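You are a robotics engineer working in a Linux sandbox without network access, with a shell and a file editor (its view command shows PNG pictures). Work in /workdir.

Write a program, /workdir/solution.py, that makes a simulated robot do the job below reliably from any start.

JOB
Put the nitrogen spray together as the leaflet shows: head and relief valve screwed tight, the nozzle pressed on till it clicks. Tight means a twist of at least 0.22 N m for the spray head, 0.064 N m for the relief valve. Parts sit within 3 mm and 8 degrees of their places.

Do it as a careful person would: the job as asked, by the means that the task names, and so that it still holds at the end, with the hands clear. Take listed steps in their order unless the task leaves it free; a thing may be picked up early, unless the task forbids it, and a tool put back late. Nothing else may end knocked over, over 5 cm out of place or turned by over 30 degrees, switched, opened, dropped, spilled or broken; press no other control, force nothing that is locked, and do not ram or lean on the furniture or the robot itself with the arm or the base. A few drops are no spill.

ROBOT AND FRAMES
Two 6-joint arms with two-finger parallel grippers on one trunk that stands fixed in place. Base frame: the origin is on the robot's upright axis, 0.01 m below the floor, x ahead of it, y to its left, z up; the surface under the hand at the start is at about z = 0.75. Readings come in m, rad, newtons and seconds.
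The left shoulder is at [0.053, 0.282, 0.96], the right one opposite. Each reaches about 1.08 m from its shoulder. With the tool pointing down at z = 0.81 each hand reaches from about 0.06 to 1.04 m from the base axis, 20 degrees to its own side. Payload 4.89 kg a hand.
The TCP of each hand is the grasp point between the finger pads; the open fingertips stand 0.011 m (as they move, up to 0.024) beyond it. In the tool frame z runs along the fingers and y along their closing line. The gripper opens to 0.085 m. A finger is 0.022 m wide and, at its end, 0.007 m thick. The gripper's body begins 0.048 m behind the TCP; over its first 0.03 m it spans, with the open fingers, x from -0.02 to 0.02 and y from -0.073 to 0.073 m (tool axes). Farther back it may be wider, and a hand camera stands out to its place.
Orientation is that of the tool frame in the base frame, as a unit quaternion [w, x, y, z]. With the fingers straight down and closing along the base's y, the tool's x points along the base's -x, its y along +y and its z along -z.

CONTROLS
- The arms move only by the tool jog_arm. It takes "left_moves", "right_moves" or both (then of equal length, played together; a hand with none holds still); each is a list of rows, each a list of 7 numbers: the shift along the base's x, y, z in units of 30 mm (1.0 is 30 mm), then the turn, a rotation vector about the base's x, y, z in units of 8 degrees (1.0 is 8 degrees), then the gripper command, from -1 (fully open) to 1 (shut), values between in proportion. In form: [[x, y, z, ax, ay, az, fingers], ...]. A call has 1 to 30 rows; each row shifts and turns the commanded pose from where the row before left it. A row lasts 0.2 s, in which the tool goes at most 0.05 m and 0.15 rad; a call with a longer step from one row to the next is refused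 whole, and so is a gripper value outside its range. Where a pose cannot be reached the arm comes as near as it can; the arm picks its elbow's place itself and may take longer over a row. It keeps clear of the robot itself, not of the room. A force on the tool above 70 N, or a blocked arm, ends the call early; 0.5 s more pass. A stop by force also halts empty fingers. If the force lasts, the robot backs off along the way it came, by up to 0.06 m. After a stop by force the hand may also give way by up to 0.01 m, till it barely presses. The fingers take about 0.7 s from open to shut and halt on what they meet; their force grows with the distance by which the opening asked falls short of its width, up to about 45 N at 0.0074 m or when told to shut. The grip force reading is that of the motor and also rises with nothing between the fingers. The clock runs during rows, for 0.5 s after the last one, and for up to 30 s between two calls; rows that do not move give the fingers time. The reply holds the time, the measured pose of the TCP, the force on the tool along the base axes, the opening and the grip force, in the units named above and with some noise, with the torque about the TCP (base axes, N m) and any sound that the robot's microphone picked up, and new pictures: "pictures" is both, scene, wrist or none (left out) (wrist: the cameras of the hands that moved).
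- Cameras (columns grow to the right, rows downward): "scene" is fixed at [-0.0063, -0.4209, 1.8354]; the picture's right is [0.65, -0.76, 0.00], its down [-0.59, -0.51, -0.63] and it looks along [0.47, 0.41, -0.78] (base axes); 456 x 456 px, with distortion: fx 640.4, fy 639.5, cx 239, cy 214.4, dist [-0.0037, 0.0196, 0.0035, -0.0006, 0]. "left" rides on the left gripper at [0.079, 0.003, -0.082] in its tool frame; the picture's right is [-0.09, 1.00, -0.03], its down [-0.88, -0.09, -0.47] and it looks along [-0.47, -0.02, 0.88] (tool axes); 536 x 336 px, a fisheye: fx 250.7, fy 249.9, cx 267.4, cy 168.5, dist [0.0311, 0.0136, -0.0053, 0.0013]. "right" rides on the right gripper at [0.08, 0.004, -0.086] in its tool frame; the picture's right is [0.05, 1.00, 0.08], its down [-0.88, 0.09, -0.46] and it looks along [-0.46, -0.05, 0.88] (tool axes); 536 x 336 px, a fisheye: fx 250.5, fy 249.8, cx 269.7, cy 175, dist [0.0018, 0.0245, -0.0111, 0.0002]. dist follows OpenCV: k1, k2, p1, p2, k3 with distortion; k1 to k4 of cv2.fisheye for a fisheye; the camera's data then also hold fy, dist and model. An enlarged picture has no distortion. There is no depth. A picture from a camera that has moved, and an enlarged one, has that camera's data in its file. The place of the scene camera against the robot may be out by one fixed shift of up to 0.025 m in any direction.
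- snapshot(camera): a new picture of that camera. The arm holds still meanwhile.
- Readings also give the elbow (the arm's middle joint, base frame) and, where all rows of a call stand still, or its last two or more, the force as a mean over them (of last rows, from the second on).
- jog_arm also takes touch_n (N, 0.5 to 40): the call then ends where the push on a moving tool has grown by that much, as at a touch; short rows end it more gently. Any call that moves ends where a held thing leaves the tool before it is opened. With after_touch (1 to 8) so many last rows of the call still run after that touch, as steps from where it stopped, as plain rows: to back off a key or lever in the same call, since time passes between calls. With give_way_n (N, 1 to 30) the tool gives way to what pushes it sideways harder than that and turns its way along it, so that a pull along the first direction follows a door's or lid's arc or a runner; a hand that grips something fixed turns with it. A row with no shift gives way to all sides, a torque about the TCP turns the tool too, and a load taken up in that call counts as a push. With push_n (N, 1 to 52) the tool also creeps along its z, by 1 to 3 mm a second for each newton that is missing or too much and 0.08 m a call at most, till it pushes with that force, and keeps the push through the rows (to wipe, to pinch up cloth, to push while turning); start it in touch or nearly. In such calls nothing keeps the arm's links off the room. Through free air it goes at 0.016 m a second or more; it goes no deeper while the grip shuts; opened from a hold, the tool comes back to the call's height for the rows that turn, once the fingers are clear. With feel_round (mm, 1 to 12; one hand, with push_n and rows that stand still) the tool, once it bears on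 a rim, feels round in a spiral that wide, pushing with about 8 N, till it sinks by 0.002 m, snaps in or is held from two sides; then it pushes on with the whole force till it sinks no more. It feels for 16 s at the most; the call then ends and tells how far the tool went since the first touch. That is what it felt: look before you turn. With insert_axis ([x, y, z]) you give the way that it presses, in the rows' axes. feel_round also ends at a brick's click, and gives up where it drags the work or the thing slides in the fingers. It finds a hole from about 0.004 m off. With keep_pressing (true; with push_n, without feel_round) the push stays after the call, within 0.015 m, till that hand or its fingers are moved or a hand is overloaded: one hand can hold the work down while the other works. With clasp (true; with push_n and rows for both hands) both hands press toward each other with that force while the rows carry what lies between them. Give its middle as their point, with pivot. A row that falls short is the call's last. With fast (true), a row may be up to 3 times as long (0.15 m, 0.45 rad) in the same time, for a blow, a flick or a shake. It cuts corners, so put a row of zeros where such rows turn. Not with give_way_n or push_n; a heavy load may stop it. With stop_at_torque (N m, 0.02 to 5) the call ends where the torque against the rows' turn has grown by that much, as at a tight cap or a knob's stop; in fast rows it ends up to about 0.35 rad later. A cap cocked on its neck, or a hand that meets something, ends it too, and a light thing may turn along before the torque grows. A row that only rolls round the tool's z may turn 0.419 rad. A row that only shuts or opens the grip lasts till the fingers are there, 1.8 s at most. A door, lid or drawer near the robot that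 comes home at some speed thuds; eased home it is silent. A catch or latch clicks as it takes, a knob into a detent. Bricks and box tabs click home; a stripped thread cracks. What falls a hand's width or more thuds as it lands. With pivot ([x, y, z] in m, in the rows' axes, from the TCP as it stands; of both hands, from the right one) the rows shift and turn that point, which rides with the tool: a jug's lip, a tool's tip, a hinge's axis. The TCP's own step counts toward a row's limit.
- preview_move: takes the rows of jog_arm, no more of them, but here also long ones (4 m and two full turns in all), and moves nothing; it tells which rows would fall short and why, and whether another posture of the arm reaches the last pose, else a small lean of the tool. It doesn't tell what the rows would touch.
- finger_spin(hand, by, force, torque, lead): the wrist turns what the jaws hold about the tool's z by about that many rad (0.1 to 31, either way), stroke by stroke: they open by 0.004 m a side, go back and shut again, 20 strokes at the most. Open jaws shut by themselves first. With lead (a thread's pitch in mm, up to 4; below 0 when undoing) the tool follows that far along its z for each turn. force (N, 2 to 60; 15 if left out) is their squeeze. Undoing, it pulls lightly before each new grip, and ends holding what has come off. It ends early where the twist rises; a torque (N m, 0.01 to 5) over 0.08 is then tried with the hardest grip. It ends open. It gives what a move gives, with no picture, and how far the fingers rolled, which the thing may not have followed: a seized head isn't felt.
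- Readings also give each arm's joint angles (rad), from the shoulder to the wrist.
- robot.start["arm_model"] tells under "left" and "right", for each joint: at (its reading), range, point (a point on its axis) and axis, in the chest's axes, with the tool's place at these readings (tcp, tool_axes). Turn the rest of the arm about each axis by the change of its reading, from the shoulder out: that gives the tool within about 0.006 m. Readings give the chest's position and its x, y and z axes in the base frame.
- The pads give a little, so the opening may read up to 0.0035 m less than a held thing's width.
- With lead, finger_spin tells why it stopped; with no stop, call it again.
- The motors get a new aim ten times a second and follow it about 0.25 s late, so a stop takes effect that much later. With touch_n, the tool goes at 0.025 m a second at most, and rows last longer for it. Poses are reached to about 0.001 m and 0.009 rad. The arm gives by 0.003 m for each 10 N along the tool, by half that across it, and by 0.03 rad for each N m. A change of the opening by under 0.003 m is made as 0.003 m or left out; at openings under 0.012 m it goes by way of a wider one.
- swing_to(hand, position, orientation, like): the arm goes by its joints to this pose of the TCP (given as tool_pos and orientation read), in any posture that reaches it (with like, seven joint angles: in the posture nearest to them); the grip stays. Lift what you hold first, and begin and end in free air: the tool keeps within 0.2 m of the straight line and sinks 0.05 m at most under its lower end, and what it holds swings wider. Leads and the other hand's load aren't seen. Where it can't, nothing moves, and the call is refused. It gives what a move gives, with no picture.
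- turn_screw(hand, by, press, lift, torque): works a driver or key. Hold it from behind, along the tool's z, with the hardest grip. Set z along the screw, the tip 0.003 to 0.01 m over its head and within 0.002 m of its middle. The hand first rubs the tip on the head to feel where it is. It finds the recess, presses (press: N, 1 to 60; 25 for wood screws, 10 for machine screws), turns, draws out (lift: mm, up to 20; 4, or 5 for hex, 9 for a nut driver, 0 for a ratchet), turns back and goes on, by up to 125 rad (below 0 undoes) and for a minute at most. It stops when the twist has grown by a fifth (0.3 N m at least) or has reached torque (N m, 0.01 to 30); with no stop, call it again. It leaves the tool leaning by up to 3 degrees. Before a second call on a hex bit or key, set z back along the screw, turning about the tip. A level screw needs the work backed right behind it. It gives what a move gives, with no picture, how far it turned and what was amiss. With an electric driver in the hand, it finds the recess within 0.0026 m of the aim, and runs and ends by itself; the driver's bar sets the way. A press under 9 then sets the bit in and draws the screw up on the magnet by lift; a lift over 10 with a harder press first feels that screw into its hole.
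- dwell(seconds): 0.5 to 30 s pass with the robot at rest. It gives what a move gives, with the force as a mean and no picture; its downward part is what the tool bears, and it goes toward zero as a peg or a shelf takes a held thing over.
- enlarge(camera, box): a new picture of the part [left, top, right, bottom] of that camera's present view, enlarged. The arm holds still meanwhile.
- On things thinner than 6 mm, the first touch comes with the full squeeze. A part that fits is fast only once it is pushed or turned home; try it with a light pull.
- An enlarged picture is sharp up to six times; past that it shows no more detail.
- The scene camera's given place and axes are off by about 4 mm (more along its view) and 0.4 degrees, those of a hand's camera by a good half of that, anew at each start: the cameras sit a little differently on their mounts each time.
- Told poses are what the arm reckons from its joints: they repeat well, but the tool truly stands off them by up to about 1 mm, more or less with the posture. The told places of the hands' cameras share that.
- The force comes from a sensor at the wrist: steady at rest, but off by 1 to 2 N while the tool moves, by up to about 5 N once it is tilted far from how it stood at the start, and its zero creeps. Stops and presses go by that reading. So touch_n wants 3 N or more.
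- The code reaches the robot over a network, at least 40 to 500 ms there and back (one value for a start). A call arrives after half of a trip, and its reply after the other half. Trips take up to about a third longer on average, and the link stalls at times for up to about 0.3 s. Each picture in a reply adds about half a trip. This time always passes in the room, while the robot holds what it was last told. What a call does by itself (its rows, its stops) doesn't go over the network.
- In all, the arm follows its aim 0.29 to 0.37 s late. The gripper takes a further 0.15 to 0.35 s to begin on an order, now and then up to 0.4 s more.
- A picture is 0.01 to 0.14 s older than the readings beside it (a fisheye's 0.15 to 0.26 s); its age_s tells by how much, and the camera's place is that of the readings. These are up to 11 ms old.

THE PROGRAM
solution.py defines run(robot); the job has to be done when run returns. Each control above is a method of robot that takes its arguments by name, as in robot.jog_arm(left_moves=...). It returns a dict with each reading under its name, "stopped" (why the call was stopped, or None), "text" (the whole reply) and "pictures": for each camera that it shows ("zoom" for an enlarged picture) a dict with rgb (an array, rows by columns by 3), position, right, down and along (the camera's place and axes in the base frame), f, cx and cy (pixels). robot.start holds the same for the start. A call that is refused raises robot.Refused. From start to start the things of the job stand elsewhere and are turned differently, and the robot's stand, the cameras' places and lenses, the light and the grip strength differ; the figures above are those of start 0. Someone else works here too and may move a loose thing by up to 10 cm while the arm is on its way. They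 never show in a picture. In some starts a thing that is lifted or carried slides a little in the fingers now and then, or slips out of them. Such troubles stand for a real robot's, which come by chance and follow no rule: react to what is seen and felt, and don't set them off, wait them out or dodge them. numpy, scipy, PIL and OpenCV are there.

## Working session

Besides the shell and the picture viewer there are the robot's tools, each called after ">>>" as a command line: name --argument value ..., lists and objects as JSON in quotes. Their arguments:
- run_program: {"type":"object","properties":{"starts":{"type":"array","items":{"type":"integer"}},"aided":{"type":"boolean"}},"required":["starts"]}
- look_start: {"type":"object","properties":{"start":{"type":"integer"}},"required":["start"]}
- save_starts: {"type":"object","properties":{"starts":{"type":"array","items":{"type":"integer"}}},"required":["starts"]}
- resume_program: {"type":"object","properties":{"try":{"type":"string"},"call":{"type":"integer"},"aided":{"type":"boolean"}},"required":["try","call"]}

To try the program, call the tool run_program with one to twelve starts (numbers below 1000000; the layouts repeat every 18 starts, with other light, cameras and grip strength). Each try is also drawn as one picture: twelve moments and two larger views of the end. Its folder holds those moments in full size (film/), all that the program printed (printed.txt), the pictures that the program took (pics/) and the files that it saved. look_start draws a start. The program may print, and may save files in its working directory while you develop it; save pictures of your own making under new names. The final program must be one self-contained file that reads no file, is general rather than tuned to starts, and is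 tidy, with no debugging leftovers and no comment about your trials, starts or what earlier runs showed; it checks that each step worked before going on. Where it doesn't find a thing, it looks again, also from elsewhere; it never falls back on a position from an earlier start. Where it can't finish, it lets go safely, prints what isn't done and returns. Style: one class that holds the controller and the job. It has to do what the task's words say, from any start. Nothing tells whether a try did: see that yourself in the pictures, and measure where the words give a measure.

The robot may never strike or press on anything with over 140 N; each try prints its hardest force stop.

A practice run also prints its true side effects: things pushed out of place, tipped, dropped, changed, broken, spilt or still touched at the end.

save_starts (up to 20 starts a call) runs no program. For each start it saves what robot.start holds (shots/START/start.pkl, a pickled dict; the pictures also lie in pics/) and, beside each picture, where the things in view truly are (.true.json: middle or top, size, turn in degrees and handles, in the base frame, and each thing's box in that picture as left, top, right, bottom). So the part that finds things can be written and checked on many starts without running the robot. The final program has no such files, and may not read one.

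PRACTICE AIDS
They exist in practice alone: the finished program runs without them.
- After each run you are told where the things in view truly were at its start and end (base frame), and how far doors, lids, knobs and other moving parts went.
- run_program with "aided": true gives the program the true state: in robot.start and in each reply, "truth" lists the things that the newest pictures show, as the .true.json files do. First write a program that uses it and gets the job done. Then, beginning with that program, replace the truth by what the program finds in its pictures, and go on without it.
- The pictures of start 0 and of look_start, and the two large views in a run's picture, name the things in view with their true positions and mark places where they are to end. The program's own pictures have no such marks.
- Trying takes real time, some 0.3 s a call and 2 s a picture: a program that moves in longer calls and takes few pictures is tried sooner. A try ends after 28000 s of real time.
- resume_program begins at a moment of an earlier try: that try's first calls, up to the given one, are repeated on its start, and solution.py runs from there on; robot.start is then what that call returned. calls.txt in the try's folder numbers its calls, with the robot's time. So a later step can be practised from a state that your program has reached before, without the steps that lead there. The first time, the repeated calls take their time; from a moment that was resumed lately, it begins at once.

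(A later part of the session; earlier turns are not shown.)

```bash
cd /workdir && cat dev/m2.py
```

```text
    # ---------------------------------------------------------------- pictures

    def zoom(self, hand, point, size):
        """A view from the hand's camera round a point, about size metres wide."""
        lens = self.arms[hand].lens
        ray = placed(inv(self.tool(hand) @ self.arms[hand].mount), point)
        middle = [lens["cx"], lens["cy"]] + lens["f"] * unit(ray[:2]) * np.arctan2(norm(ray[:2]), ray[2])
        limit = np.array(lens["rgb"].shape[1::-1])
        half = int(np.clip(lens["f"] * np.arctan(size / 2 / norm(ray)), 43, limit.min() / 2))
        left, top = np.clip(middle.astype(int) - half, 0, limit - 2 * half).tolist()
        picture = self.call("enlarge", camera=hand, box=[left, top, left + 2 * half, top + 2 * half])["pictures"]["zoom"]
        near = [each for each in HANDS if each == hand or norm(self.tool(each)[:3, 3] - point) < 0.2]
        return Record(
            hand=hand, camera=camera_pose(picture), f=picture["f"], middle=np.array([picture["cx"], picture["cy"]]),
            rgb=cv2.GaussianBlur(np.float32(picture["rgb"]), (0, 0), 0.8), tints={},
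            grippers=[piece(placed(self.tool(each), corners)).faces
                      for each in near for corners in hand_boxes(self.width(each))])

    def viewpoints(self, hand, point, distance, rises=(72, 55, 38), ignore=()):
        """Tool poses from which the camera looks at the point, their lines of sight, and how cramped each line is."""
        sights = directions(12, rises)
        steps = np.linspace(0.015, distance, 40)[:, None]
        ray = point + steps[..., None] * sights
        room = np.minimum(self.gap(ray, ignore), self.arm_gap(OTHER[hand], ray)) / np.minimum(steps / 2, 0.025)
        cramped = 1 - np.clip(room.min(axis=0), -0.5, 1)
        axes = axes_of(-directions(6, (70, 52, 35))[:, None], heading(angles(12))).reshape(-1, 3, 3)
        local = -sights @ axes
        inward = np.arctan2(-local[..., 0], local[..., 2])
        which, sight = np.nonzero((inward > radians(2)) & (inward < radians(21)) & (abs(local[..., 1]) < 0.42))
        poses = pose_of(point + distance * sights[sight] - axes[which] @ self.arms[hand].mount[:3, 3], axes[which])
        usable = (self.posture(hand, poses).slack > 0.05) & (poses[:, 2, 3] > self.floor + 0.11)
        return poses[usable], sights[sight][usable], cramped[sight][usable]

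    def look_round(self, hand, point, size, ignore=()):
        """Close views of a point from three sides."""
        poses, sights, cramped = self.viewpoints(hand, point, 0.23, ignore=ignore)
        penalty, views = 3 * cramped + self.random.uniform(0, 0.2, len(poses)), []
        for _ in range(3):
            index = self.go_to_best(hand, poses, self.effort(hand, poses) + penalty)
            if index is None:
                break
            views.append(self.zoom(hand, point, size))
            penalty += 8 * np.maximum(0.75 - norm(sights - sights[index]), 0)
        return views

    def balance_white(self, hand, views):
        """Takes the brighter half of wide views, which is table, for neutral."""
        colours = np.vstack([view.rgb[::6, ::6].reshape(-1, 3) for view in views]) + 1
        colours = colours[colours.max(axis=1) < 250]
        colours = colours[colours.sum(axis=1) > np.median(colours.sum(axis=1))]
        self.arms[hand].white = np.median(colours / colours.mean(axis=1, keepdims=True), axis=0)

    def tint(self, view, name):
        """How much each pixel has the named colour, from 0 to 1."""
        if name not in view.tints:
            red, green, blue = np.moveaxis(np.log(view.rgb / self.arms[view.hand].white + 12), -1, 0)
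            warm, yellow, bright = red - green, green - blue, np.maximum(np.maximum(red, green), blue)
            measure = {
                "brass": lambda: np.minimum(yellow - 0.3, 0.4 + 0.2 * yellow - warm),
                "red": lambda: warm - 0.25 * np.maximum(yellow, 0) - 0.33,
                "blue": lambda: -1.5 * (yellow + 0.4 * warm + 0.38),
                "board": lambda: -3 * (yellow + warm + 0.16),
                "dark": lambda: (np.percentile(bright[::4, ::4], 60) - bright - 0.6) / 3,
            }[name]()
            view.tints[name] = np.float32(np.clip(0.5 + 2 * measure, 0, 1))
        return view.tints[name]

    def eye(self, view):
        return view.camera @ self.arms[view.hand].correction

    def project(self, view, points):
        eye = self.eye(view)
        ray = (points - eye[:3, 3]) @ eye[:3, :3]
        return view.middle + view.f * ray[..., :2] / np.maximum(ray[..., 2:], 1e-3)

    def rays(self, view, pixels):
        return unit(np.insert((pixels - view.middle) / view.f, 2, 1, axis=-1) @ self.eye(view)[:3, :3].T)

    def sees(self, view, points, ignore=()):
        """Whether each point is in the picture, clear of the grippers and of the things not to be ignored."""
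        pixels, eye = self.project(view, points), self.eye(view)[:3, 3]
        seen = ((pixels > 3) & (pixels < np.array(view.rgb.shape[1::-1]) - 4)).all(axis=1)
        for faces in view.grippers:
            seen[seen] = ~hidden_by(faces, eye, points[seen])
        ray = points[seen] + np.geomspace(0.003, 0.13, 12)[:, None, None] * unit(eye - points[seen])
        seen[seen] = self.gap(ray, ignore).min(axis=0) > -0.001
        return seen

    def vote(self, views, points, tint, ignore=()):
        """Per view and point: 1 where the picture has the tint there, 0 where not, NaN where it is not seen."""
        votes = np.full((len(views), len(points)), np.nan)
        for row, view in zip(votes, views):
            seen = self.sees(view, points, ignore)
            column, line = np.round(self.project(view, points[seen])).astype(int).T
            row[seen] = self.tint(view, tint)[line, column] > 0.5
        return votes

    def clouds(self, views, tint, low, high, step, radius, ignore=()):
        """Clusters of the cells between two corners that have the tint in the views; the densest first."""
        cells = [np.zeros((0, 3))]
        for view in views:
            eye = self.eye(view)[:3, 3]
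            far = norm((low + high) / 2 - eye)
            skip = max(1, int(0.8 * step * view.f / far))
            rays = self.rays(view, skip * np.argwhere(self.tint(view, tint)[::skip, ::skip] > 0.5)[:, ::-1])
            for distance in np.arange(0.05, far + norm(high - low) / 2, step):
                points = eye + distance * rays
                cells.append(points[((points > low) & (points < high)).all(axis=1)])
        shape = ((high - low) / step).astype(int) + 1
        numbers = np.unique(np.ravel_multi_index(((np.vstack(cells) - low) / step).astype(int).T, shape))
        cells = low + step * (np.column_stack(np.unravel_index(numbers, shape)) + 0.5)
        cells = cells[sum(ndimage.map_coordinates(self.tint(view, tint), self.project(view, cells).T[::-1], order=0) > 0.5
                          for view in views) >= 2]
        votes = self.vote(views, cells, tint, ignore)
        needed = np.maximum(2, 0.7 * np.isfinite(votes).sum(axis=0))
        cells = cells[(np.nansum(votes, axis=0) >= needed) & (self.gap(cells, ignore) > 0.002)]
        while len(cells) > 5:
            some = cells[::1 + len(cells) // 500]
            centre = some[KDTree(some).query_ball_point(some, radius, return_length=True).argmax()]
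            for _ in range(3):
                cloud = cells[norm(cells - centre) < radius]
                centre = cloud.mean(axis=0)
            yield cloud
            cells = cells[norm(cells - centre) > radius + 0.015]

    # ---------------------------------------------------------------- fitting shapes to pictures

    def whole(self, name):
        return [name, *self.fitted] if name == "canister" else [name]

    def outline(self, view, name, pose, count=None):
        """Per piece, of the first count: its tint, visible points of its outline and their normals in the picture."""
        eye = placed(inv(pose), self.eye(view)[:3, 3]) / self.scale
        pieces, points, normals, owners = self.shapes[name][:count], [], [], []
        for index, part in enumerate(pieces):
            if part.outlined:
                pixels = self.project(view, placed(pose, self.scale * part.points))
                loop = cv2.convexHull(np.float32(pixels), returnPoints=False)[:, 0]
                loop = np.append(loop, loop[0])
                sides = np.diff(pixels[loop], axis=0)
                length = np.append(0, np.cumsum(norm(sides)))
                stops = np.linspace(0, length[-1], int(np.clip(length[-1] / 6, 8, 80)) + 2)[1:-1]
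                points += [np.stack([np.interp(stops, length, part.points[loop, k]) for k in range(3)], axis=1)]
                normals += [unit(sides[np.searchsorted(length, stops) - 1] @ [[0, -1], [1, 0]])]
                owners += [index] * len(stops)
        points, normals, owners = np.vstack(points), np.vstack(normals), np.array(owners)
        seen = self.sees(view, placed(pose, self.scale * points), self.whole(name))
        for index, part in enumerate(pieces):
            if part.faces is not None:
                others = seen & (owners != index)
                seen[others] = ~hidden_by(part.faces, eye, points[others])
        return [(pieces[index].tint, self.scale * points[seen & (owners == index)], normals[seen & (owners == index)])
                for index in np.unique(owners[seen])]

    def edges(self, view, outline, pose, reach):
        """Rows of outline point, normal, the picture's edge along that normal, and its weight: 0 if there is none."""
        rows = [np.zeros((0, 7))]
        for tint, points, normals in outline:
            span = int(np.clip(reach * view.f / norm(placed(pose, points[0]) - view.camera[:3, 3]), 4, 100))
            steps = np.arange(-span - 1, span + 2)
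            pixels = self.project(view, placed(pose, points))
            across = pixels[:, None] + steps[:, None] * normals[:, None]
            aside = 1.5 * (normals @ [[0, 1], [-1, 0]])[:, None]
            colour = sum(sample(view.rgb, across + k * aside) for k in (-1, 0, 1)) / 3
            strength = norm(colour[:, 2:] - colour[:, :-2]) / (norm(colour.mean(axis=1))[:, None] + 40)
            if tint:
                amount = sample(self.tint(view, tint), across)
                fall = ndimage.uniform_filter1d(amount[:, :-2] - amount[:, 2:], 5, axis=1)
                strength = (strength + 0.5 * fall) * np.clip(fall / 0.06, 0, 1)
            best = 1 + (strength * np.exp(-(steps[1:-1] / span) ** 2))[:, 1:-1].argmax(axis=1)
            before, peak, after = (strength[np.arange(len(best)), best + k] for k in (-1, 0, 1))
            fine = np.clip((after - before) / np.maximum(4 * peak - 2 * before - 2 * after, 1e-6), -1, 1)
            rows.append(np.column_stack([points, normals, dot(normals, pixels) + best - span + fine,
                                         (peak > 0.035) * (1.0 if tint else 0.4)]))
        return np.vstack(rows)

    def misfit(self, view, pose, rows):
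        return dot(rows[:, 3:5], self.project(view, placed(pose, rows[:, :3]))) - rows[:, 5]

    def fit(self, name, pose, views, freedom=ANY_WAY, reaches=(4, 3, 2, 1.2, 0.7, 0, 0), count=None):
        """Moves the pose till the outline lies on the pictures' edges, sought within each reach (mm) in turn.

        Gives the pose and its match: the share of the outline that lies on edges.
        """
        for turn, reach in enumerate(reaches):
            if turn % 3 == 0:
                outlines = [self.outline(view, name, pose, count) for view in views]
            found = [self.edges(view, outline, pose, reach / 1000) for view, outline in zip(views, outlines)]
            trust, pivot = np.vstack(found)[:, 6], self.middle(name, pose)
            if np.count_nonzero(trust) < 8:
                return Record(pose=pose, match=0.0)
            errors, slopes = [], []
            for view, rows in zip(views, found):
                errors += [self.misfit(view, pose, rows)]
                pull = np.column_stack([self.misfit(view, shifted(pose, 1e-5 * e), rows) - errors[-1] for e in (X, Y, Z)])
                slopes += [1e5 * np.hstack([pull, np.cross(placed(pose, rows[:, :3]) - pivot, pull) / 0.02])]
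            errors, slopes, step = np.concatenate(errors), np.vstack(slopes) @ freedom.T, np.zeros(len(freedom))
            for _ in range(4):
                weights = trust / (1 + ((errors + slopes @ step) / max(1.0, 1.5 * reach)) ** 2)
                step = -np.linalg.solve(slopes.T * weights @ slopes + 1e6 * np.eye(len(freedom)),
                                        slopes.T @ (weights * errors))
            motion = step @ freedom
            pose = pose_of(pivot + motion[:3], turned(motion[3:] / 0.02)) @ shifted(pose, -pivot)
        return Record(pose=pose, match=np.mean((trust > 0) * np.exp(-((errors + slopes @ step) / 2.5) ** 2)))

    def guesses(self, name, views, near):
        """Rough poses of a loose part, from where its colour shows near a point."""
        thing = THINGS[name]
        reach = self.metres(35 + 0.6 * thing.span)
        low, high = np.maximum(near - reach, [-9, -9, self.floor - 0.008]), near + reach
        radius = {"valve": 0.016, "nozzle": 0.016}.get(name, self.metres(0.7 * thing.span))
        clouds = self.clouds(views, thing.pieces[0].tint, low, high, 0.003 if name == "head" else 0.002, radius, [name])
        for cloud in itertools.islice(clouds, 2):
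            if name == "tube":
                a, b = cloud[self.random.integers(len(cloud), size=(2, 100))]
                on_line = norm(np.cross(cloud[:, None] - a, unit(b - a + 1e-9))) < 0.004
                lengths = [len(np.unique((cloud[on] @ unit(way) / 0.004).round())) for on, way in zip(on_line.T, b - a)]
                rod = cloud[on_line[:, np.argmax(lengths + 0.001 * on_line.sum(axis=0))]]
                centre = rod.mean(axis=0)
                longest = np.linalg.svd(rod - centre, full_matrices=False)[2][0]
                yield [pose_of(centre + tip * way, axes_of(way, X + 0.1 * Y)) for way in (longest, -longest)
                       for along in [(rod - centre) @ way] for tip in (along.min(), *along.max() - self.metres([89, 116]))]
            else:
                ways = directions(4, [65]) if name == "ring" else np.vstack([directions(10, [0]), -Z])
                yield pose_of(cloud.mean(axis=0) - self.metres(thing.middle) * ways, axes_of(ways, X + Z))

    def recognise(self, name, views, guesses, freedom=ANY_WAY):
        """The best fit that any of the rough poses leads to."""
        def best(fits, count):
            return sorted(fits, key=lambda fit: -fit.match)[:count]

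        if {"head", "nozzle"} & set(self.whole(name)):
            if name != "canister":
                bodies = [self.fit(name, pose, views, reaches=(9, 7, 5, 3, 2, 1), count=1) for pose in guesses]
                body = best(bodies, 1)[0].pose
                guesses = [body, body @ pose_of(self.metres(1.9 * THINGS[name].middle * Z), axes_of(-Z, X))]
            fits = [self.fit(name, pose, views, freedom, (4, 2, 1)) for body in guesses for pose in spun(body, angles(30))]
        else:
            fits = [self.fit(name, pose, views, freedom, (7, 5, 3, 2, 1)) for pose in guesses]
        return best([self.fit(name, fit.pose, views, freedom) for fit in best(fits, 4)], 1)[0]
```

```bash
cd /workdir && cat dev/m3.py
```

```text
    # ---------------------------------------------------------------- finding things

    def overview(self, centre):
        """Wide views of the table round a point, from high up, three with each hand."""
        views = []
        for hand in HANDS:
            self.park(OTHER[hand])
            side = np.sign(self.arms[hand].base[1]) * Y
            for back, out in ((0.16, 0.15), (0.08, 0.26), (0, 0.15)):
                place = [centre[0] - back, centre[1], 1.1] + out * side
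                pulls = np.arange(0, 0.3, 0.02)
                poses = pose_of(place + pulls[:, None] * unit((self.arms[hand].base - place) * (1 - Z)), axes_of(-Z, side))
                if self.go_to_best(hand, poses, pulls) is not None:
                    views.append(self.zoom(hand, np.array([*centre[:2], 0.75]) + 0.1 * side, 0.55))
        return views

    def find_board(self, views):
        """Pose of the large blue-green patch on the table, or None."""
        for hand in {view.hand for view in views}:
            self.balance_white(hand, [view for view in views if view.hand == hand])
        cells = grid([0.4, -0.6, 0.75], [1.05, 0.6, 0.751], 0.006)[:, :, 0]
        covered = np.zeros(cells.shape[:2], bool)
        for view in views:
            board = np.float32((self.tint(view, "board") > 0.5) & (self.tint(view, "dark") < 0.6))
            covered |= cv2.remap(board, np.float32(self.project(view, cells)), None, cv2.INTER_NEAREST) > 0
        patches, count = ndimage.label(ndimage.binary_opening(covered, iterations=3))
        if count == 0:
            return None
        patch = cells[patches == 1 + np.bincount(patches.ravel())[1:].argmax()]
        middle, sides, angle = cv2.minAreaRect(np.float32(patch[:, :2]))
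        if not 0.35 < max(sides) < 0.65:
            return None
        return spun(pose_of([*middle, 0.75]), radians(angle + 90 * (sides[1] > sides[0])))

    def find_bores(self, views):
        """Dark round openings high over the board, such as the canister's and the tube stand's."""
        cells = placed(self.poses["board"], grid([-0.22, -0.17, 0.075], [0.22, 0.17, 0.145], 0.004))
        rim = 0.0135 * heading(angles(8))
        contrast = []
        for view in views:
            light = np.log(view.rgb.mean(axis=2) + 12)
            around = [sample(light, self.project(view, cells.reshape(len(cells), -1, 3) + off))
                      for off in [*rim, *(0.3 * rim[::2])]]
            step = (np.min(around[:8], axis=0) - np.max(around[8:], axis=0)).reshape(cells.shape[:3])
            contrast.append(ndimage.maximum_filter(np.clip(step, 0, 1), (3, 3, 1)))
        score, bores = ndimage.gaussian_filter(np.sqrt(contrast).mean(axis=0), 1), []
        while score.max() > 0.35 and len(bores) < 2:
            bores.append(cells[np.unravel_index(score.argmax(), score.shape)])
            score[norm((cells - bores[-1])[..., :2]) < 0.04] = 0
        return sorted(bores, key=lambda bore: -bore[2])

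    def find_leaflet(self, views):
        """Half-spaces that enclose the leaning leaflet, from its print seen in pairs of pictures; or None."""
        sift, points = cv2.SIFT_create(contrastThreshold=0.02), [np.zeros((0, 3))]
        marks = [sift.detectAndCompute(cv2.convertScaleAbs(view.rgb[..., 1], alpha=160 / np.median(view.rgb)), None)
                 for view in views]
        for pair in itertools.combinations([k for k, mark in enumerate(marks) if len(mark[0]) > 2], 2):
            matches = cv2.BFMatcher().knnMatch(marks[pair[0]][1], marks[pair[1]][1], k=2)
            matches = [(a.queryIdx, a.trainIdx) for a, b in matches if a.distance < 0.8 * b.distance]
            if matches:
                a, b = (self.rays(views[k], np.array([marks[k][0][i].pt for i in column]))
                        for k, column in zip(pair, zip(*matches)))
                first, second = (self.eye(views[k])[:3, 3] for k in pair)
                across = np.cross(a, b)
                depth = dot(np.cross(second - first, b), across) / (dot(across, across) + 1e-12)
                points.append((first + depth[:, None] * a)[abs(unit(across) @ (second - first)) < 0.004])
        points = np.vstack(points)
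        local = placed(inv(self.poses["board"]), points)
        points = points[(abs(local[:, 2] - 0.16) < 0.14) & (norm(local) < 0.65) & (abs(local[:, 1]) > 0.13)]
        if len(points) < 30:
            return None
        a, b, c = points[self.random.integers(len(points), size=(3, 300))]
        near = abs(dot(points[:, None] - a, unit(np.cross(b - a, c - a) + 1e-9 * Z))) < 0.005
        points = points[near[:, near.sum(axis=0).argmax()]]
        middle = points.mean(axis=0)
        normal = np.linalg.eigh(np.cov(points.T))[1][:, 0]
        normal *= np.sign(normal[2])
        if len(points) < 30 or normal[2] > 0.8:
            return None
        along = unit(np.cross(normal, Z))
        back = np.cross(along, Z)
        low, high = np.sort(points @ along)[[2, -3]]
        spare = max(LEAFLET_WIDTH - high + low, 0.03)
        top = max(self.floor + LEAFLET_HEIGHT, np.sort(points[:, 2])[-3] + 0.015)
        rear = back @ middle + (top - middle[2]) * normal[2] / norm(normal[:2]) + 0.06
        return np.array([[*normal, normal @ middle + 0.002], [*along, high + spare], [*-along, spare - low],
                         [*Z, top], [*back, rear]])

    def calibrate(self, hand, views):
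        """Corrects the camera's place on the hand till its views of the canister's bore agree.

        Gives the bore's middle and the things' scale.
        """
        self.park(OTHER[hand])
        arm, canister, found = self.arms[hand], self.poses["canister"], []
        bore = self.middle("canister", canister)

        def add(view):
            fit = self.fit("canister", canister, [view], SHIFT, (10, 8, 5, 3, 1, 0, 0))
            if fit.match > 0.7:
                found.append((view, self.edges(view, self.outline(view, "canister", fit.pose), fit.pose, 0)))
            return fit.match > 0.7

        def misfits(x):
            arm.correction = pose_of(x[:3], turned(x[3:6]))
            pose = shifted(canister, x[6:9]) @ np.diag([1 + x[9], 1 + x[9], 1, 1])
            return np.concatenate([self.misfit(view, pose, rows) * np.sqrt(60 / len(rows)) for view, rows in found]
                                  + [x[:6] * 2000])

        poses, _, cramped = self.viewpoints(hand, bore, 0.17, ignore=["canister"])
        penalty, good = 5 * cramped, 0
        for _ in range(9):
            index = self.go_to_best(hand, poses, 0.3 * self.effort(hand, poses) + penalty) if good < 5 else None
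            if index is None:
                break
            good += add(self.zoom(hand, bore, 0.09))
            penalty += (poses[:, :3, :3] * poses[index, :3, :3]).sum(axis=1) @ [1, 1, 4]
        for view in views:
            if view.hand == hand:
                add(view)
        if len(found) < 4:
            raise RuntimeError(f"the {hand} camera has too few views of the canister")
        x = least_squares(misfits, np.zeros(10), loss="soft_l1").x
        misfits(x)
        return np.append(bore + x[6:9], self.scale * (1 + x[9]))

    def note_furniture(self, views):
        """Finds board, canister and leaflet in wide views; tells whether all three were there."""
        board = self.find_board(views)
        if board is None:
            return False
        self.poses["board"] = board
        bores, leaflet = self.find_bores(views), self.find_leaflet(views)
        if len(bores) < 2 or leaflet is None:
            return False
        self.leaflet = leaflet
        board = self.fit("board", board, views, UPRIGHT, (20, 15, 10, 6, 4)).pose
        self.note("board", spun(board, pi * (placed(inv(board), bores[1])[0] > 0)))
        self.note("canister", pose_of(bores[0] - self.metres(THINGS["canister"].middle * Z)))
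        return True

    def survey(self):
        """Finds everything on the table and calibrates both hand cameras."""
        for hand in HANDS:
            self.rise(hand, max(1.11 - self.tool(hand)[2, 3], 0), step=0.03, rest=3)
        ahead = np.array([0.72, 0, 0.75])
        board = self.find_board([self.zoom(hand, ahead, 1.0) for hand in HANDS])
        for aside in (0, 0.08, -0.08, 0.16, -0.16):
            views = self.overview(ahead + (aside + (0 if board is None else board[1, 3])) * Y - abs(aside) / 2 * X)
            if self.note_furniture(views):
                break
            board = self.find_board(views)
        else:
            raise RuntimeError("the board, the canister or the leaflet was not found")
        *bore, self.scale = np.mean([self.calibrate(hand, views) for hand in HANDS[::-1]], axis=0)
        self.note("canister", pose_of(bore - self.metres(THINGS["canister"].middle * Z)))
        board = self.fit("board", self.poses["board"], views, UPRIGHT, (10, 6, 4, 0)).pose
        self.note("board", shifted(board, (self.poses["canister"] - board)[2, 3] * Z))
        leaflet = self.find_leaflet(views)
        if leaflet is not None:
            self.leaflet = leaflet
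        for name in ("head", "nozzle", "valve", "tube", "ring"):
            any(self.inspect(name, place) for place in self.candidates(name, views))

    def candidates(self, name, views):
        """A few places at which wide views may show the thing, the likeliest first."""
        if name == "canister" and not self.fitted:
            return self.find_bores(views)[:1]
        thing = THINGS["ring" if name == "canister" else name]
        low, high = {"canister": (0.085, 0.12), "head": (0.008, 0.04)}.get(name, (-0.008, 0.07))
        clouds = self.clouds(views, thing.pieces[0].tint, np.array([0.2, -0.75, self.floor + low]),
                             np.array([1.15, 0.75, self.floor + high]), 0.004 if name == "head" else 0.0025,
                             self.metres(0.7 * thing.span) if name != "nozzle" else 0.014, self.whole(name))
        return [cloud.mean(axis=0) for cloud in itertools.islice(clouds, 3)]

    def inspect(self, name, near, expected=None):
        """Looks closely for the thing near a point, and notes its pose if it is there."""
        size = self.metres(THINGS[name].span * 1.3 + (60 if expected is None else 30))
        for hand in self.nearer_first(near):
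            self.park(OTHER[hand])
            views = self.look_round(hand, near, size, self.whole(name))
            if len(views) >= 2:
                break
        else:
            return False
        if name == "canister":
            place = shifted(self.poses[name], (near - self.poses[name][:3, 3]) * (1 - Z))
            best = self.recognise(name, views, [place], SLIDE_AND_TURN if "head" in self.fitted else SLIDE)
        else:
            best = Record(match=0.0) if expected is None else self.fit(name, expected, views)
            for guesses in self.guesses(name, views, near) if best.match < 0.6 else ():
                best = max(best, self.recognise(name, views, guesses), key=lambda fit: fit.match)
                if best.match > 0.6:
                    break
        if best.match > GOOD_MATCH:
            self.note(name, best.pose)
        return best.match > GOOD_MATCH

    def search(self, name):
        """Finds a thing whose place is not known, looking ever wider."""
        centre = self.poses.get(name, self.poses["board"])[:3, 3]
        for off in ([0, 0, 0], [0.05, 0.05, 0], [0.05, 0.3, 0], [0.05, -0.3, 0], [-0.2, 0.2, 0], [-0.2, -0.2, 0]):
            views = self.overview(np.clip(centre + off, [0.5, -0.4, 0], [0.85, 0.4, 1]))
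            if any(self.inspect(name, place) for place in self.candidates(name, views)):
                return
            centre = self.poses["board"][:3, 3]
        raise RuntimeError(f"the {name} was not found")
```

```bash
cd /workdir && cat dev/m4.py; cat dev/dbg.py
```

```text
    # ---------------------------------------------------------------- handling parts

    def seat(self, name, level):
        """The part's pose on its seat, at one of the seat's heights."""
        seat = THINGS[name].seat
        under = self.poses[seat.on]
        return pose_of(placed(under, self.metres([seat.x, 0, getattr(seat, level)])), axes_of(Z, under[:3, 0]))

    def is_seated(self, name, level="loose"):
        """Whether the part stands straight on its seat, no higher than the given level."""
        pose = self.poses[name]
        off = (pose - self.seat(name, level))[:3, 3]
        return norm(off[:2]) < 0.003 and -0.01 < off[2] < 0.0018 and pose[2, 2] > np.cos(radians(7))

    def holds(self, name, pose, width, front):
        """Tool poses in the part's frame that grip it across its axis, and what speaks against each."""
        axis = pose[:3, 2]
        if abs(axis[2]) > 0.85:
            sides = heading(angles(24))
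            tilts = [90] if name == "ring" else [90, 70] if axis[2] > 0 else [-45]
        else:
            sides, tilts = [unit(pose[2, :3] * (1 - Z))], [-40, -20, 0, 20, 35, 48, 58, 75, 90]
        holds, costs = [], []
        for side, tilt, flip in itertools.product(sides, radians(tilts), (1, -1)):
            cos, sin = np.cos(tilt), np.sin(tilt)
            along = -sin * Z - cos * side
            corner = placed(pose, (front + HALF_FINGER * cos * (1 + np.sign(tilt))) * Z)
            depth = HALF_FINGER if len(sides) > 1 else np.clip(self.height(corner) - 0.0012, 0.002, HALF_FINGER)
            tip = (front + HALF_FINGER * cos) * Z + (HALF_FINGER * abs(sin) - depth) * side
            holds.append(pose_of(tip - finger_length(width) * along, axes_of(along, flip * (sin * side - cos * Z))))
            costs.append(0.5 * abs(tilt - radians(90 if len(sides) > 1 else 45)) + 0.5 * (flip < 0))
        return np.array(holds), np.array(costs)

    def spins(self, hand, name, hold, width):
        """Turns about the seat's axis with which the hand can put the held part on, the best first."""
        spins = angles(36)
        clear, loose = (spun(self.seat(name, level), spins) @ hold for level in ("clear", "loose"))
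        room = np.min([self.elbow_room(hand, poses, opening, [name]) for poses, opening in
                       ((shifted(clear, 0.025 * Z), width), (loose, width), (loose, width + 0.011))], axis=0)
        cost = (0.3 * self.effort(hand, clear) - 60 * np.minimum(room, 0.02)
                - 2 * np.minimum(self.posture(hand, clear).slack, 0.5))
        order = np.argsort(cost + (name == "nozzle") * abs(wrap(spins)))
        return spins[order][room[order] > 0]

    def grasps(self, name, pose):
        """Ways to grip the part where it is, the best first."""
        known, ways = self.poses[name], []
        self.note(name, pose)
        for rank, (width, front) in enumerate(self.metres(THINGS[name].handles)):
            holds, costs = self.holds(name, pose, width, front)
            poses = pose @ holds
            for hand, spare in itertools.product(HANDS, (0.02, 0.009)):
                room = np.min([self.elbow_room(hand, shifted(poses, lift * Z), width + spare + 0.004)
                               for lift in (0, 0.015, 0.03, 0.05)], axis=0)
                free = (room > 0) & (self.elbow_room(hand, poses, width + 0.002) > 0)
                cost = (costs + rank + (spare < 0.01) + 0.15 * self.effort(hand, poses) - 40 * np.minimum(room, 0.012)
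                        - np.minimum(self.posture(hand, poses).slack, 0.5))
                ways += [Record(hand=hand, hold=holds[k], width=width, opening=width + spare, cost=cost[k],
                                to_mount=rank == 0) for k in np.flatnonzero(free)]
        self.note(name, known)
        return sorted(ways, key=lambda way: way.cost)

    def direct(self, name, ways):
        """Those grasps with which the part can go straight onto its seat."""
        return (way for way in ways if way.to_mount and len(self.spins(way.hand, name, way.hold, way.width)) > 1)

    def held_pose(self, hand):
        return self.tool(hand) @ inv(self.arms[hand].hold)

    def close_up(self, hand, name, pose):
        return self.zoom(hand, self.middle(name, pose), self.metres(1.2 * THINGS[name].span + 30))

    def pick(self, name, way):
        """From above the part: checks its place, grips and lifts it; tells whether the hand has it."""
        hand, arm, pose = way.hand, self.arms[way.hand], self.poses[name]
        round_from_above = name in ("ring", "valve", "tube") and abs(pose[2, 2]) > 0.85
        view = self.close_up(hand, name, pose)
        fit = max((self.fit(name, pose, [view], SLIDE if round_from_above else SLIDE_AND_TURN, reaches)
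                   for reaches in ((2, 1.5, 1, 0, 0), (10, 8, 6, 4, 3, 2, 1, 0, 0))), key=lambda fit: fit.match)
        if fit.match < GOOD_MATCH:
            return False
        self.note(name, fit.pose)
        grasp = fit.pose @ way.hold
        if self.elbow_room(hand, grasp[None], way.opening)[0] < -0.003:
            return False
        self.move(hand, shifted(grasp, 0.035 * Z), step=0.008)
        if self.move(hand, grasp, step=0.005, touch_n=6) and (self.tool(hand) - grasp)[2, 3] > 0.003:
            self.rise(hand, 0.04)
            return False
        self.settle(hand, grasp, 0.0007)
        if abs(self.grip(hand, way.width - 0.003 if name == "ring" else 0) - way.width) > 0.004:
            self.let_go(hand, way.opening)
            return False
        arm.held, arm.hold = name, way.hold
        if self.rise(hand, 0.05):
            self.let_go(hand, way.opening)
        return arm.held is not None

    def let_go(self, hand, opening=None):
        """Opens the fingers and lifts them clear."""
        arm = self.arms[hand]
        if arm.held:
            self.poses[arm.held] = self.held_pose(hand)
            self.solids.pop(arm.held, None)
        arm.held = None
        self.grip(hand, opening or self.width(hand) + 0.011)
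        self.rise(hand, 0.04)

    def put_down(self, hand):
        """Lays the held part on a free spot, if possible so that it can next go straight onto its seat."""
        arm, board = self.arms[hand], self.poses["board"]
        name, spots = arm.held, placed(board, grid([-0.2, -0.18, 0], [0.21, 0.19, 0.01], 0.06).reshape(-1, 3))
        body, choices = self.spheres(name, np.eye(4)), []
        for rank, rise in enumerate(radians(THINGS[name].rests)):
            across = heading(angles(12) + pi / 2)
            axes = axes_of(np.cos(rise) * heading(angles(12)) + np.sin(rise) * Z, np.array([across, -across]))
            poses = spun(pose_of(spots[:, None, None], axes).reshape(-1, 4, 4), -bearing(arm.hold[:3, 1]))
            poses = shifted(poses, poses[:, :3, 3] - self.middle(name, poses))
            points = placed(poses, body[:, :3])
            drop = self.height(points * (1 - Z) + self.floor * Z)
            poses = shifted(poses, (self.floor - drop - points[..., 2] + body[:, 3]).max(axis=1)[:, None] * Z)
            room = (self.gap(placed(poses, body[:, :3]), [name]) - body[:, 3]).min(axis=1)
            poses, room = (each[(room > 0.02) & (np.ptp(drop, axis=1) < 0.001)] for each in (poses, room))
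            free = np.min([self.elbow_room(hand, shifted(poses @ arm.hold, lift * Z), self.width(hand) + 0.012, [name])
                           for lift in (0.002, 0.05)], axis=0) > 0
            cost = (rank + norm((poses - self.tool(hand))[:, :2, 3]) / 2 + norm((poses - board)[:, :2, 3])
                    - 3 * np.minimum(room, 0.07) + self.random.uniform(0, 0.1, len(poses)))
            choices += zip(cost[free], poses[free])
        poses = [pose for _, pose in sorted(choices, key=lambda choice: choice[0])]
        handy = (pose for pose in poses[:60] if any(self.direct(name, self.grasps(name, pose))))
        for pose in itertools.chain(itertools.islice(handy, 3), poses[:5]):
            if self.travel(hand, shifted(pose @ arm.hold, 0.03 * Z)):
                self.rise(hand, -0.036, step=0.002, touch_n=4)
                break
            if self.has_lost(hand):
                break
        self.let_go(hand)

    def has_lost(self, hand):
        return self.width(hand) < 0.002 or "left the tool" in (self.reading["stopped"] or "")

    def side_view(self, hand, point, size):
        """A view of what the hand is doing at a point, taken by the other hand from across its own line of sight."""
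        helper = OTHER[hand]
        own = unit((self.tool(hand) @ self.arms[hand].mount)[:3, 3] - point)
        ignore = [self.arms[hand].held, "canister", "ring", "tube"]
        options = [self.viewpoints(helper, point, distance, (38, 24), ignore) for distance in (0.26, 0.34, 0.45)]
        poses, sights, cramped = map(np.concatenate, zip(*options))
        cost = 0.5 * self.effort(helper, poses) + 3 * cramped + 3 * (sights @ own) ** 2 + 4 * norm(poses[:, :3, 3] - point)
        return [] if self.go_to_best(helper, poses, cost) is None else [self.zoom(helper, point, size)]

    def track_canister(self, views):
        """Refits the canister with all that is on it; gives the views that show it, each made to agree with it."""
        freedom = SLIDE_AND_TURN if "head" in self.fitted else SLIDE
        pose, agreeing = self.fit("canister", self.poses["canister"], views, freedom, (4, 3, 3, 2, 2)).pose, []
        for view in views:
            sideways = axes_of(self.middle("canister", pose) - view.camera[:3, 3], X + Y).T[:2] @ SHIFT
            fit = self.fit("canister", pose, [view], sideways, (3, 2, 1, 0, 0))
            if fit.match > 0.35:
                view.camera = shifted(view.camera, (pose - fit.pose)[:3, 3])
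                agreeing.append(view)
        if agreeing:
            self.note("canister", pose)
        return agreeing

    def take_aim(self, hand):
        """Measures seat and held part in the same views; names the one that is not where it should be, if any."""
        arm, name, pose = self.arms[hand], self.arms[hand].held, self.held_pose(hand)
        self.note(name, pose)
        low, high = self.seat(name, "clear")[:3, 3] - 0.03 * Z, self.middle(name, pose)
        centre, size = (low + 2 * high) / 3 if name == "tube" else pose[:3, 3], self.metres(THINGS[name].span + 60)
        side = self.side_view(hand, centre, size)
        if name == "ring":
            del self.solids[name]
        views = [self.zoom(hand, centre, size), *side]
        if not self.track_canister(views):
            return "canister"
        x, y, z = self.tool(hand)[:3, :3].T
        between_pads = np.array([[*x, 0, 0, 0], [*y, 0, 0, 0], [*z, 0, 0, 0], [0, 0, 0, *y]])
        fit = self.fit(name, pose, views, between_pads)
        if fit.match < 0.6:
            slides = itertools.product((-0.005, 0, 0.005), (-0.005, 0, 0.005), (-0.24, -0.16, -0.08, 0, 0.08, 0.16, 0.24))
            fits = [self.fit(name, self.tool(hand) @ pose_of([a, 0, b], turned(turn * Y)) @ inv(arm.hold), views,
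                             between_pads, (5, 3, 2)) for a, b, turn in slides]
            again = self.fit(name, max(fits, key=lambda fit: fit.match).pose, views, between_pads)
            fit = again if again.match > fit.match + 0.05 else fit
        if fit.match < 0.35:
            return name
        arm.hold = inv(fit.pose) @ self.tool(hand)
        return None

    def put_on(self, hand):
        """Carries the held part to its seat and sets it on; tells whether it went in."""
        arm, name = self.arms[hand], self.arms[hand].held
        spin = None
        for attempt in range(6):
            spins = self.spins(hand, name, arm.hold, self.width(hand))
            if spin not in spins:
                self.park(OTHER[hand])
                spin = next((spin for spin in spins[:9:3] if not self.has_lost(hand) and self.travel(
                    hand, shifted(spun(self.seat(name, "clear"), spin) @ arm.hold, 0.02 * Z))), None)
            if spin is None or self.move(hand, spun(self.seat(name, "clear"), spin) @ arm.hold, step=0.008, rest=3):
                return False
            missing = self.take_aim(hand)
            if missing == name or self.has_lost(hand):
                return False
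            if missing:
                self.rise(hand, 0.04)
                self.search(missing)
                spin = None
            if spin not in self.spins(hand, name, arm.hold, self.width(hand)):
                continue
            clear, mouth, loose = (spun(self.seat(name, level), spin) @ arm.hold for level in ("clear", "mouth", "loose"))
            self.move(hand, clear, step=0.006)
            if not self.move(hand, shifted(mouth, 0.003 * Z), step=0.005, touch_n=5):
                for off in [0 * Z, *0.001 * heading(angles(4) + attempt)][:5 if attempt else 1]:
                    self.settle(hand, shifted(mouth, 0.0025 * Z + off), 0.0004)
                    self.rise(hand, (loose - self.tool(hand))[2, 3] - 0.004, step=0.0012, touch_n=3.5)
                    if (self.tool(hand) - loose)[2, 3] < min(0.5 * (mouth - loose)[2, 3], 0.003):
                        return True
                    self.rise(hand, (mouth - self.tool(hand))[2, 3] + 0.0025)
        self.rise(hand, (self.seat(name, "clear") - self.held_pose(hand))[2, 3] + 0.02)
        return False

    def mount(self, name):
        """Brings a part from wherever it is onto its seat."""
        for _ in range(12):
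            if name not in self.solids:
                self.search(name)
            if self.is_seated(name):
                self.count_as_fitted(name)
                return
            ways = self.grasps(name, self.poses[name])
            direct = list(itertools.islice(self.direct(name, ways), 3))
            for way in direct + ways[:4]:
                self.park(OTHER[way.hand])
                self.grip(way.hand, way.opening)
                if self.travel(way.hand, shifted(self.poses[name] @ way.hold, 0.05 * Z), rest=5):
                    break
            else:
                way = None
            if way and self.pick(name, way):
                if any(way is each for each in direct) and self.put_on(way.hand) or self.has_lost(way.hand):
                    self.let_go(way.hand)
                else:
                    self.park(OTHER[way.hand])
                    self.put_down(way.hand)
            self.look_again(name)
        raise RuntimeError(f"the {name} could not be set on its seat")

    def look_again(self, name):
        """Looks for a part where it was last, and forgets its place if it is not there."""
        pose = self.poses[name]
        top = placed(pose, self.metres(100 * Z)) if name == "tube" and pose[2, 2] > 0.85 else self.middle(name, pose)
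        if not self.inspect(name, top, pose):
            self.solids.pop(name, None)


import pickle, time, traceback
np.set_printoptions(precision=4, suppress=True, linewidth=190)
NAMES=dict(ring='sealing ring',tube='dip tube',head='spray head',valve='relief valve',nozzle='spray nozzle',canister='spray canister')
CEN=dict(ring=(0,0,2.5),tube=(0,0,58),head=(0,5.2,28),valve=(0,0,11),nozzle=(15.2,0,23.8),canister=(0,0,60.5))
def mm(v): return '['+' '.join('%.1f'%(1000*x) for x in np.ravel(v))+']'
def draw(s,v,items,size=300,txt=''):
    k=2; im=cv2.resize(np.clip(v.rgb*115/np.median(v.rgb),0,255).astype(np.uint8),None,fx=k,fy=k); A=[]
    for name,pose in items:
        r=s.edges(v,s.outline(v,name,pose),pose,0); px=(s.project(v,placed(pose,r[:,:3]))+.5)*k-.5; e=s.misfit(v,pose,r)
        for p,ok,x in zip(px,r[:,6],e): cv2.circle(im,tuple((p*8).astype(int)),20,(0,255,0) if ok and abs(x)<2 else (255,0,255),-1,cv2.LINE_AA,3)
    im=cv2.resize(im,(size,size),interpolation=cv2.INTER_AREA); cv2.putText(im,txt,(3,12),0,.45,(255,255,0)); return im
class Debug(SprayAssembly):
    def __init__(s,robot):
        super().__init__(robot); s.T={t['name']:t for t in robot.start.get('truth') or []}; s.n=0; s.V=[]; s.k=0; s.fits=[]
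    def p(s,*a): print('%4d %4.0fs'%(s.n,s.reading['time_s']),*a,flush=True)
    def state(s): return dict(reading={k:v for k,v in s.reading.items() if k!='pictures'},arms=s.arms,scale=s.scale,poses=dict(s.poses),leaflet=s.leaflet,solids=dict(s.solids),shapes=dict(s.shapes),fitted=dict(s.fitted),T=s.T)
    def dump(s,tag,items,st,**kw):
        s.k+=1; f='%02d_%s'%(s.k,tag); V=s.V[-6:]
        pickle.dump(dict(st=st,views=[{**vars(v),'tints':{},'camera':v.cam0,'rgb':cv2.imencode('.jpg',v.rgb.round().astype(np.uint8),[1,97,7,0x111111])[1]} for v in V],**kw),open(f+'.pkl','wb'))
        if V: cv2.imwrite(f+'.jpg',np.hstack([draw(s,v,items,400,f) for v in V])[...,::-1])
        return f
    def call(s,control,**a):
        r=super().call(control,**a); s.n+=1
        for t in r.get('truth') or []: s.T[t['name']]=t
        if r['stopped'] and 'as much as was asked' not in r['stopped']: s.p('STOP',r['stopped'][:110])
        ex=[l for l in r['text'].split('\n') if not l.startswith(('left','right','chest','time_s','taken')) and 'times; it has' not in l and l!=r['stopped']]
        if ex: s.p('TEXT',ex)
        return r
    def zoom(s,*a):
        v=super().zoom(*a); v.cam0=v.camera; s.V.append(v); return v
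    def fit(s,name,*a,**k):
        f=super().fit(name,*a,**k); s.fits.append((name,f,len(a)<4 and not k)); return f
    def err(s,name,pose):
        t=s.T.get(NAMES[name]); o='at %s ax %s'%(pose[:3,3].round(3),pose[:3,2].round(2))
        return o+(' err %s tilt %s'%(mm(placed(pose,s.metres(CEN[name]))-t['centre']),t['tilt']) if t else '')
    def st(s,h,tag=''):
        r=s.reading; s.p(tag,s.tool(h)[:3,3],'yaw %.1f'%np.degrees(bearing(s.tool(h)[:3,0])),'F',r[h+'_contact_force'],'T',r[h+'_wrist_torque'],'w',r[h+'_gripper_width'],r[h+'_finger_force'])
    def overview(s,c):
        s.V=[]; r=super().overview(c); s.p('overview',len(r),s.dump('overview',[],s.state())); return r
    def calibrate(s,h,views):
        r=super().calibrate(h,views); t=s.T.get('spray canister'); s.p('cal',h,r,t and mm(r[:3]-[*t['centre'][:2],t['foot_top_z'][1]]),mm(s.arms[h].correction[:3,3])); return r
    def inspect(s,name,near,expected=None):
        s.V=[]; s.fits=[]; st=s.state(); r=super().inspect(name,near,expected)
        F=sorted([f for n,f,full in s.fits if full],key=lambda f:-f.match)
        f=s.dump('inspect_'+name,[(name,F[0].pose)] if F else [],st,name=name,near=near,expected=expected)
        alt=[g.match for g in F if g.pose[:3,2]@F[0].pose[:3,2]<.8]
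        s.p(f,r,*(['m %.2f alt %.2f'%(F[0].match,max(alt+[0])),s.err(name,F[0].pose)] if F else ['nothing near',near])); return r
    def route(s,h,g):
        r=super().route(h,g)
        if r is None: s.p('no route',h,g[:3,3],s.clearance(h,np.array([s.tool(h),g])))
        return r
    def pick(s,name,way):
        s.V=[]; s.fits=[]; st=s.state(); p0=s.poses[name]; r=super().pick(name,way); F=max([f for n,f,_ in s.fits if n==name],key=lambda f:f.match)
        s.p(s.dump('pick_'+name,[(name,F.pose)],st,way=way),r,way.hand,'tilt %.0f cam %.1f open %.0f'%(np.degrees(np.arcsin(-way.hold[2,2])),way.hold[2,0],way.opening*1000),'m %.2f'%F.match,'moved',mm((F.pose-p0)[:3,3]),'w',s.width(way.hand),s.reading[way.hand+'_finger_force']); return r
    def take_aim(s,h):
        s.V=[]; s.fits=[]; st=pickle.loads(pickle.dumps(s.state())); n=s.arms[h].held; p0=s.held_pose(h); c0=s.poses['canister']; r=super().take_aim(h); p=s.held_pose(h)
        s.p(s.dump('aim_'+n,[(n,p),('canister',s.poses['canister'])],st,hand=h),r,'can',[round(float(f.match),2) for k,f,_ in s.fits if k=='canister'],mm((s.poses['canister']-c0)[:2,3]),'part',[round(float(f.match),2) for k,f,full in s.fits if k==n and full],mm((p-p0)[:3,3]@s.tool(h)[:3,:3]),'%.1fdeg'%np.degrees(norm(turn_between(p,p0)))); return r
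    def rise(s,h,by,**o):
        r=super().rise(h,by,**o); n=s.arms[h].held
        if by<0 and n and 'touch_n' in o: s.p('  touch' if r else '  no touch',n,mm((s.held_pose(h)-s.seat(n,'loose'))[:3,3]))
        return r
    def put_down(s,h):
        n=s.arms[h].held; super().put_down(h); s.p('put down',n,s.poses[n][:3,3])
    def mount(s,n):
        super().mount(n); s.p('MOUNTED',n,mm((s.poses[n]-s.seat(n,'loose'))[:3,3]),'cpu %.0f'%time.process_time()); pickle.dump(s.state(),open('state_%d.pkl'%s.n,'wb'))
```

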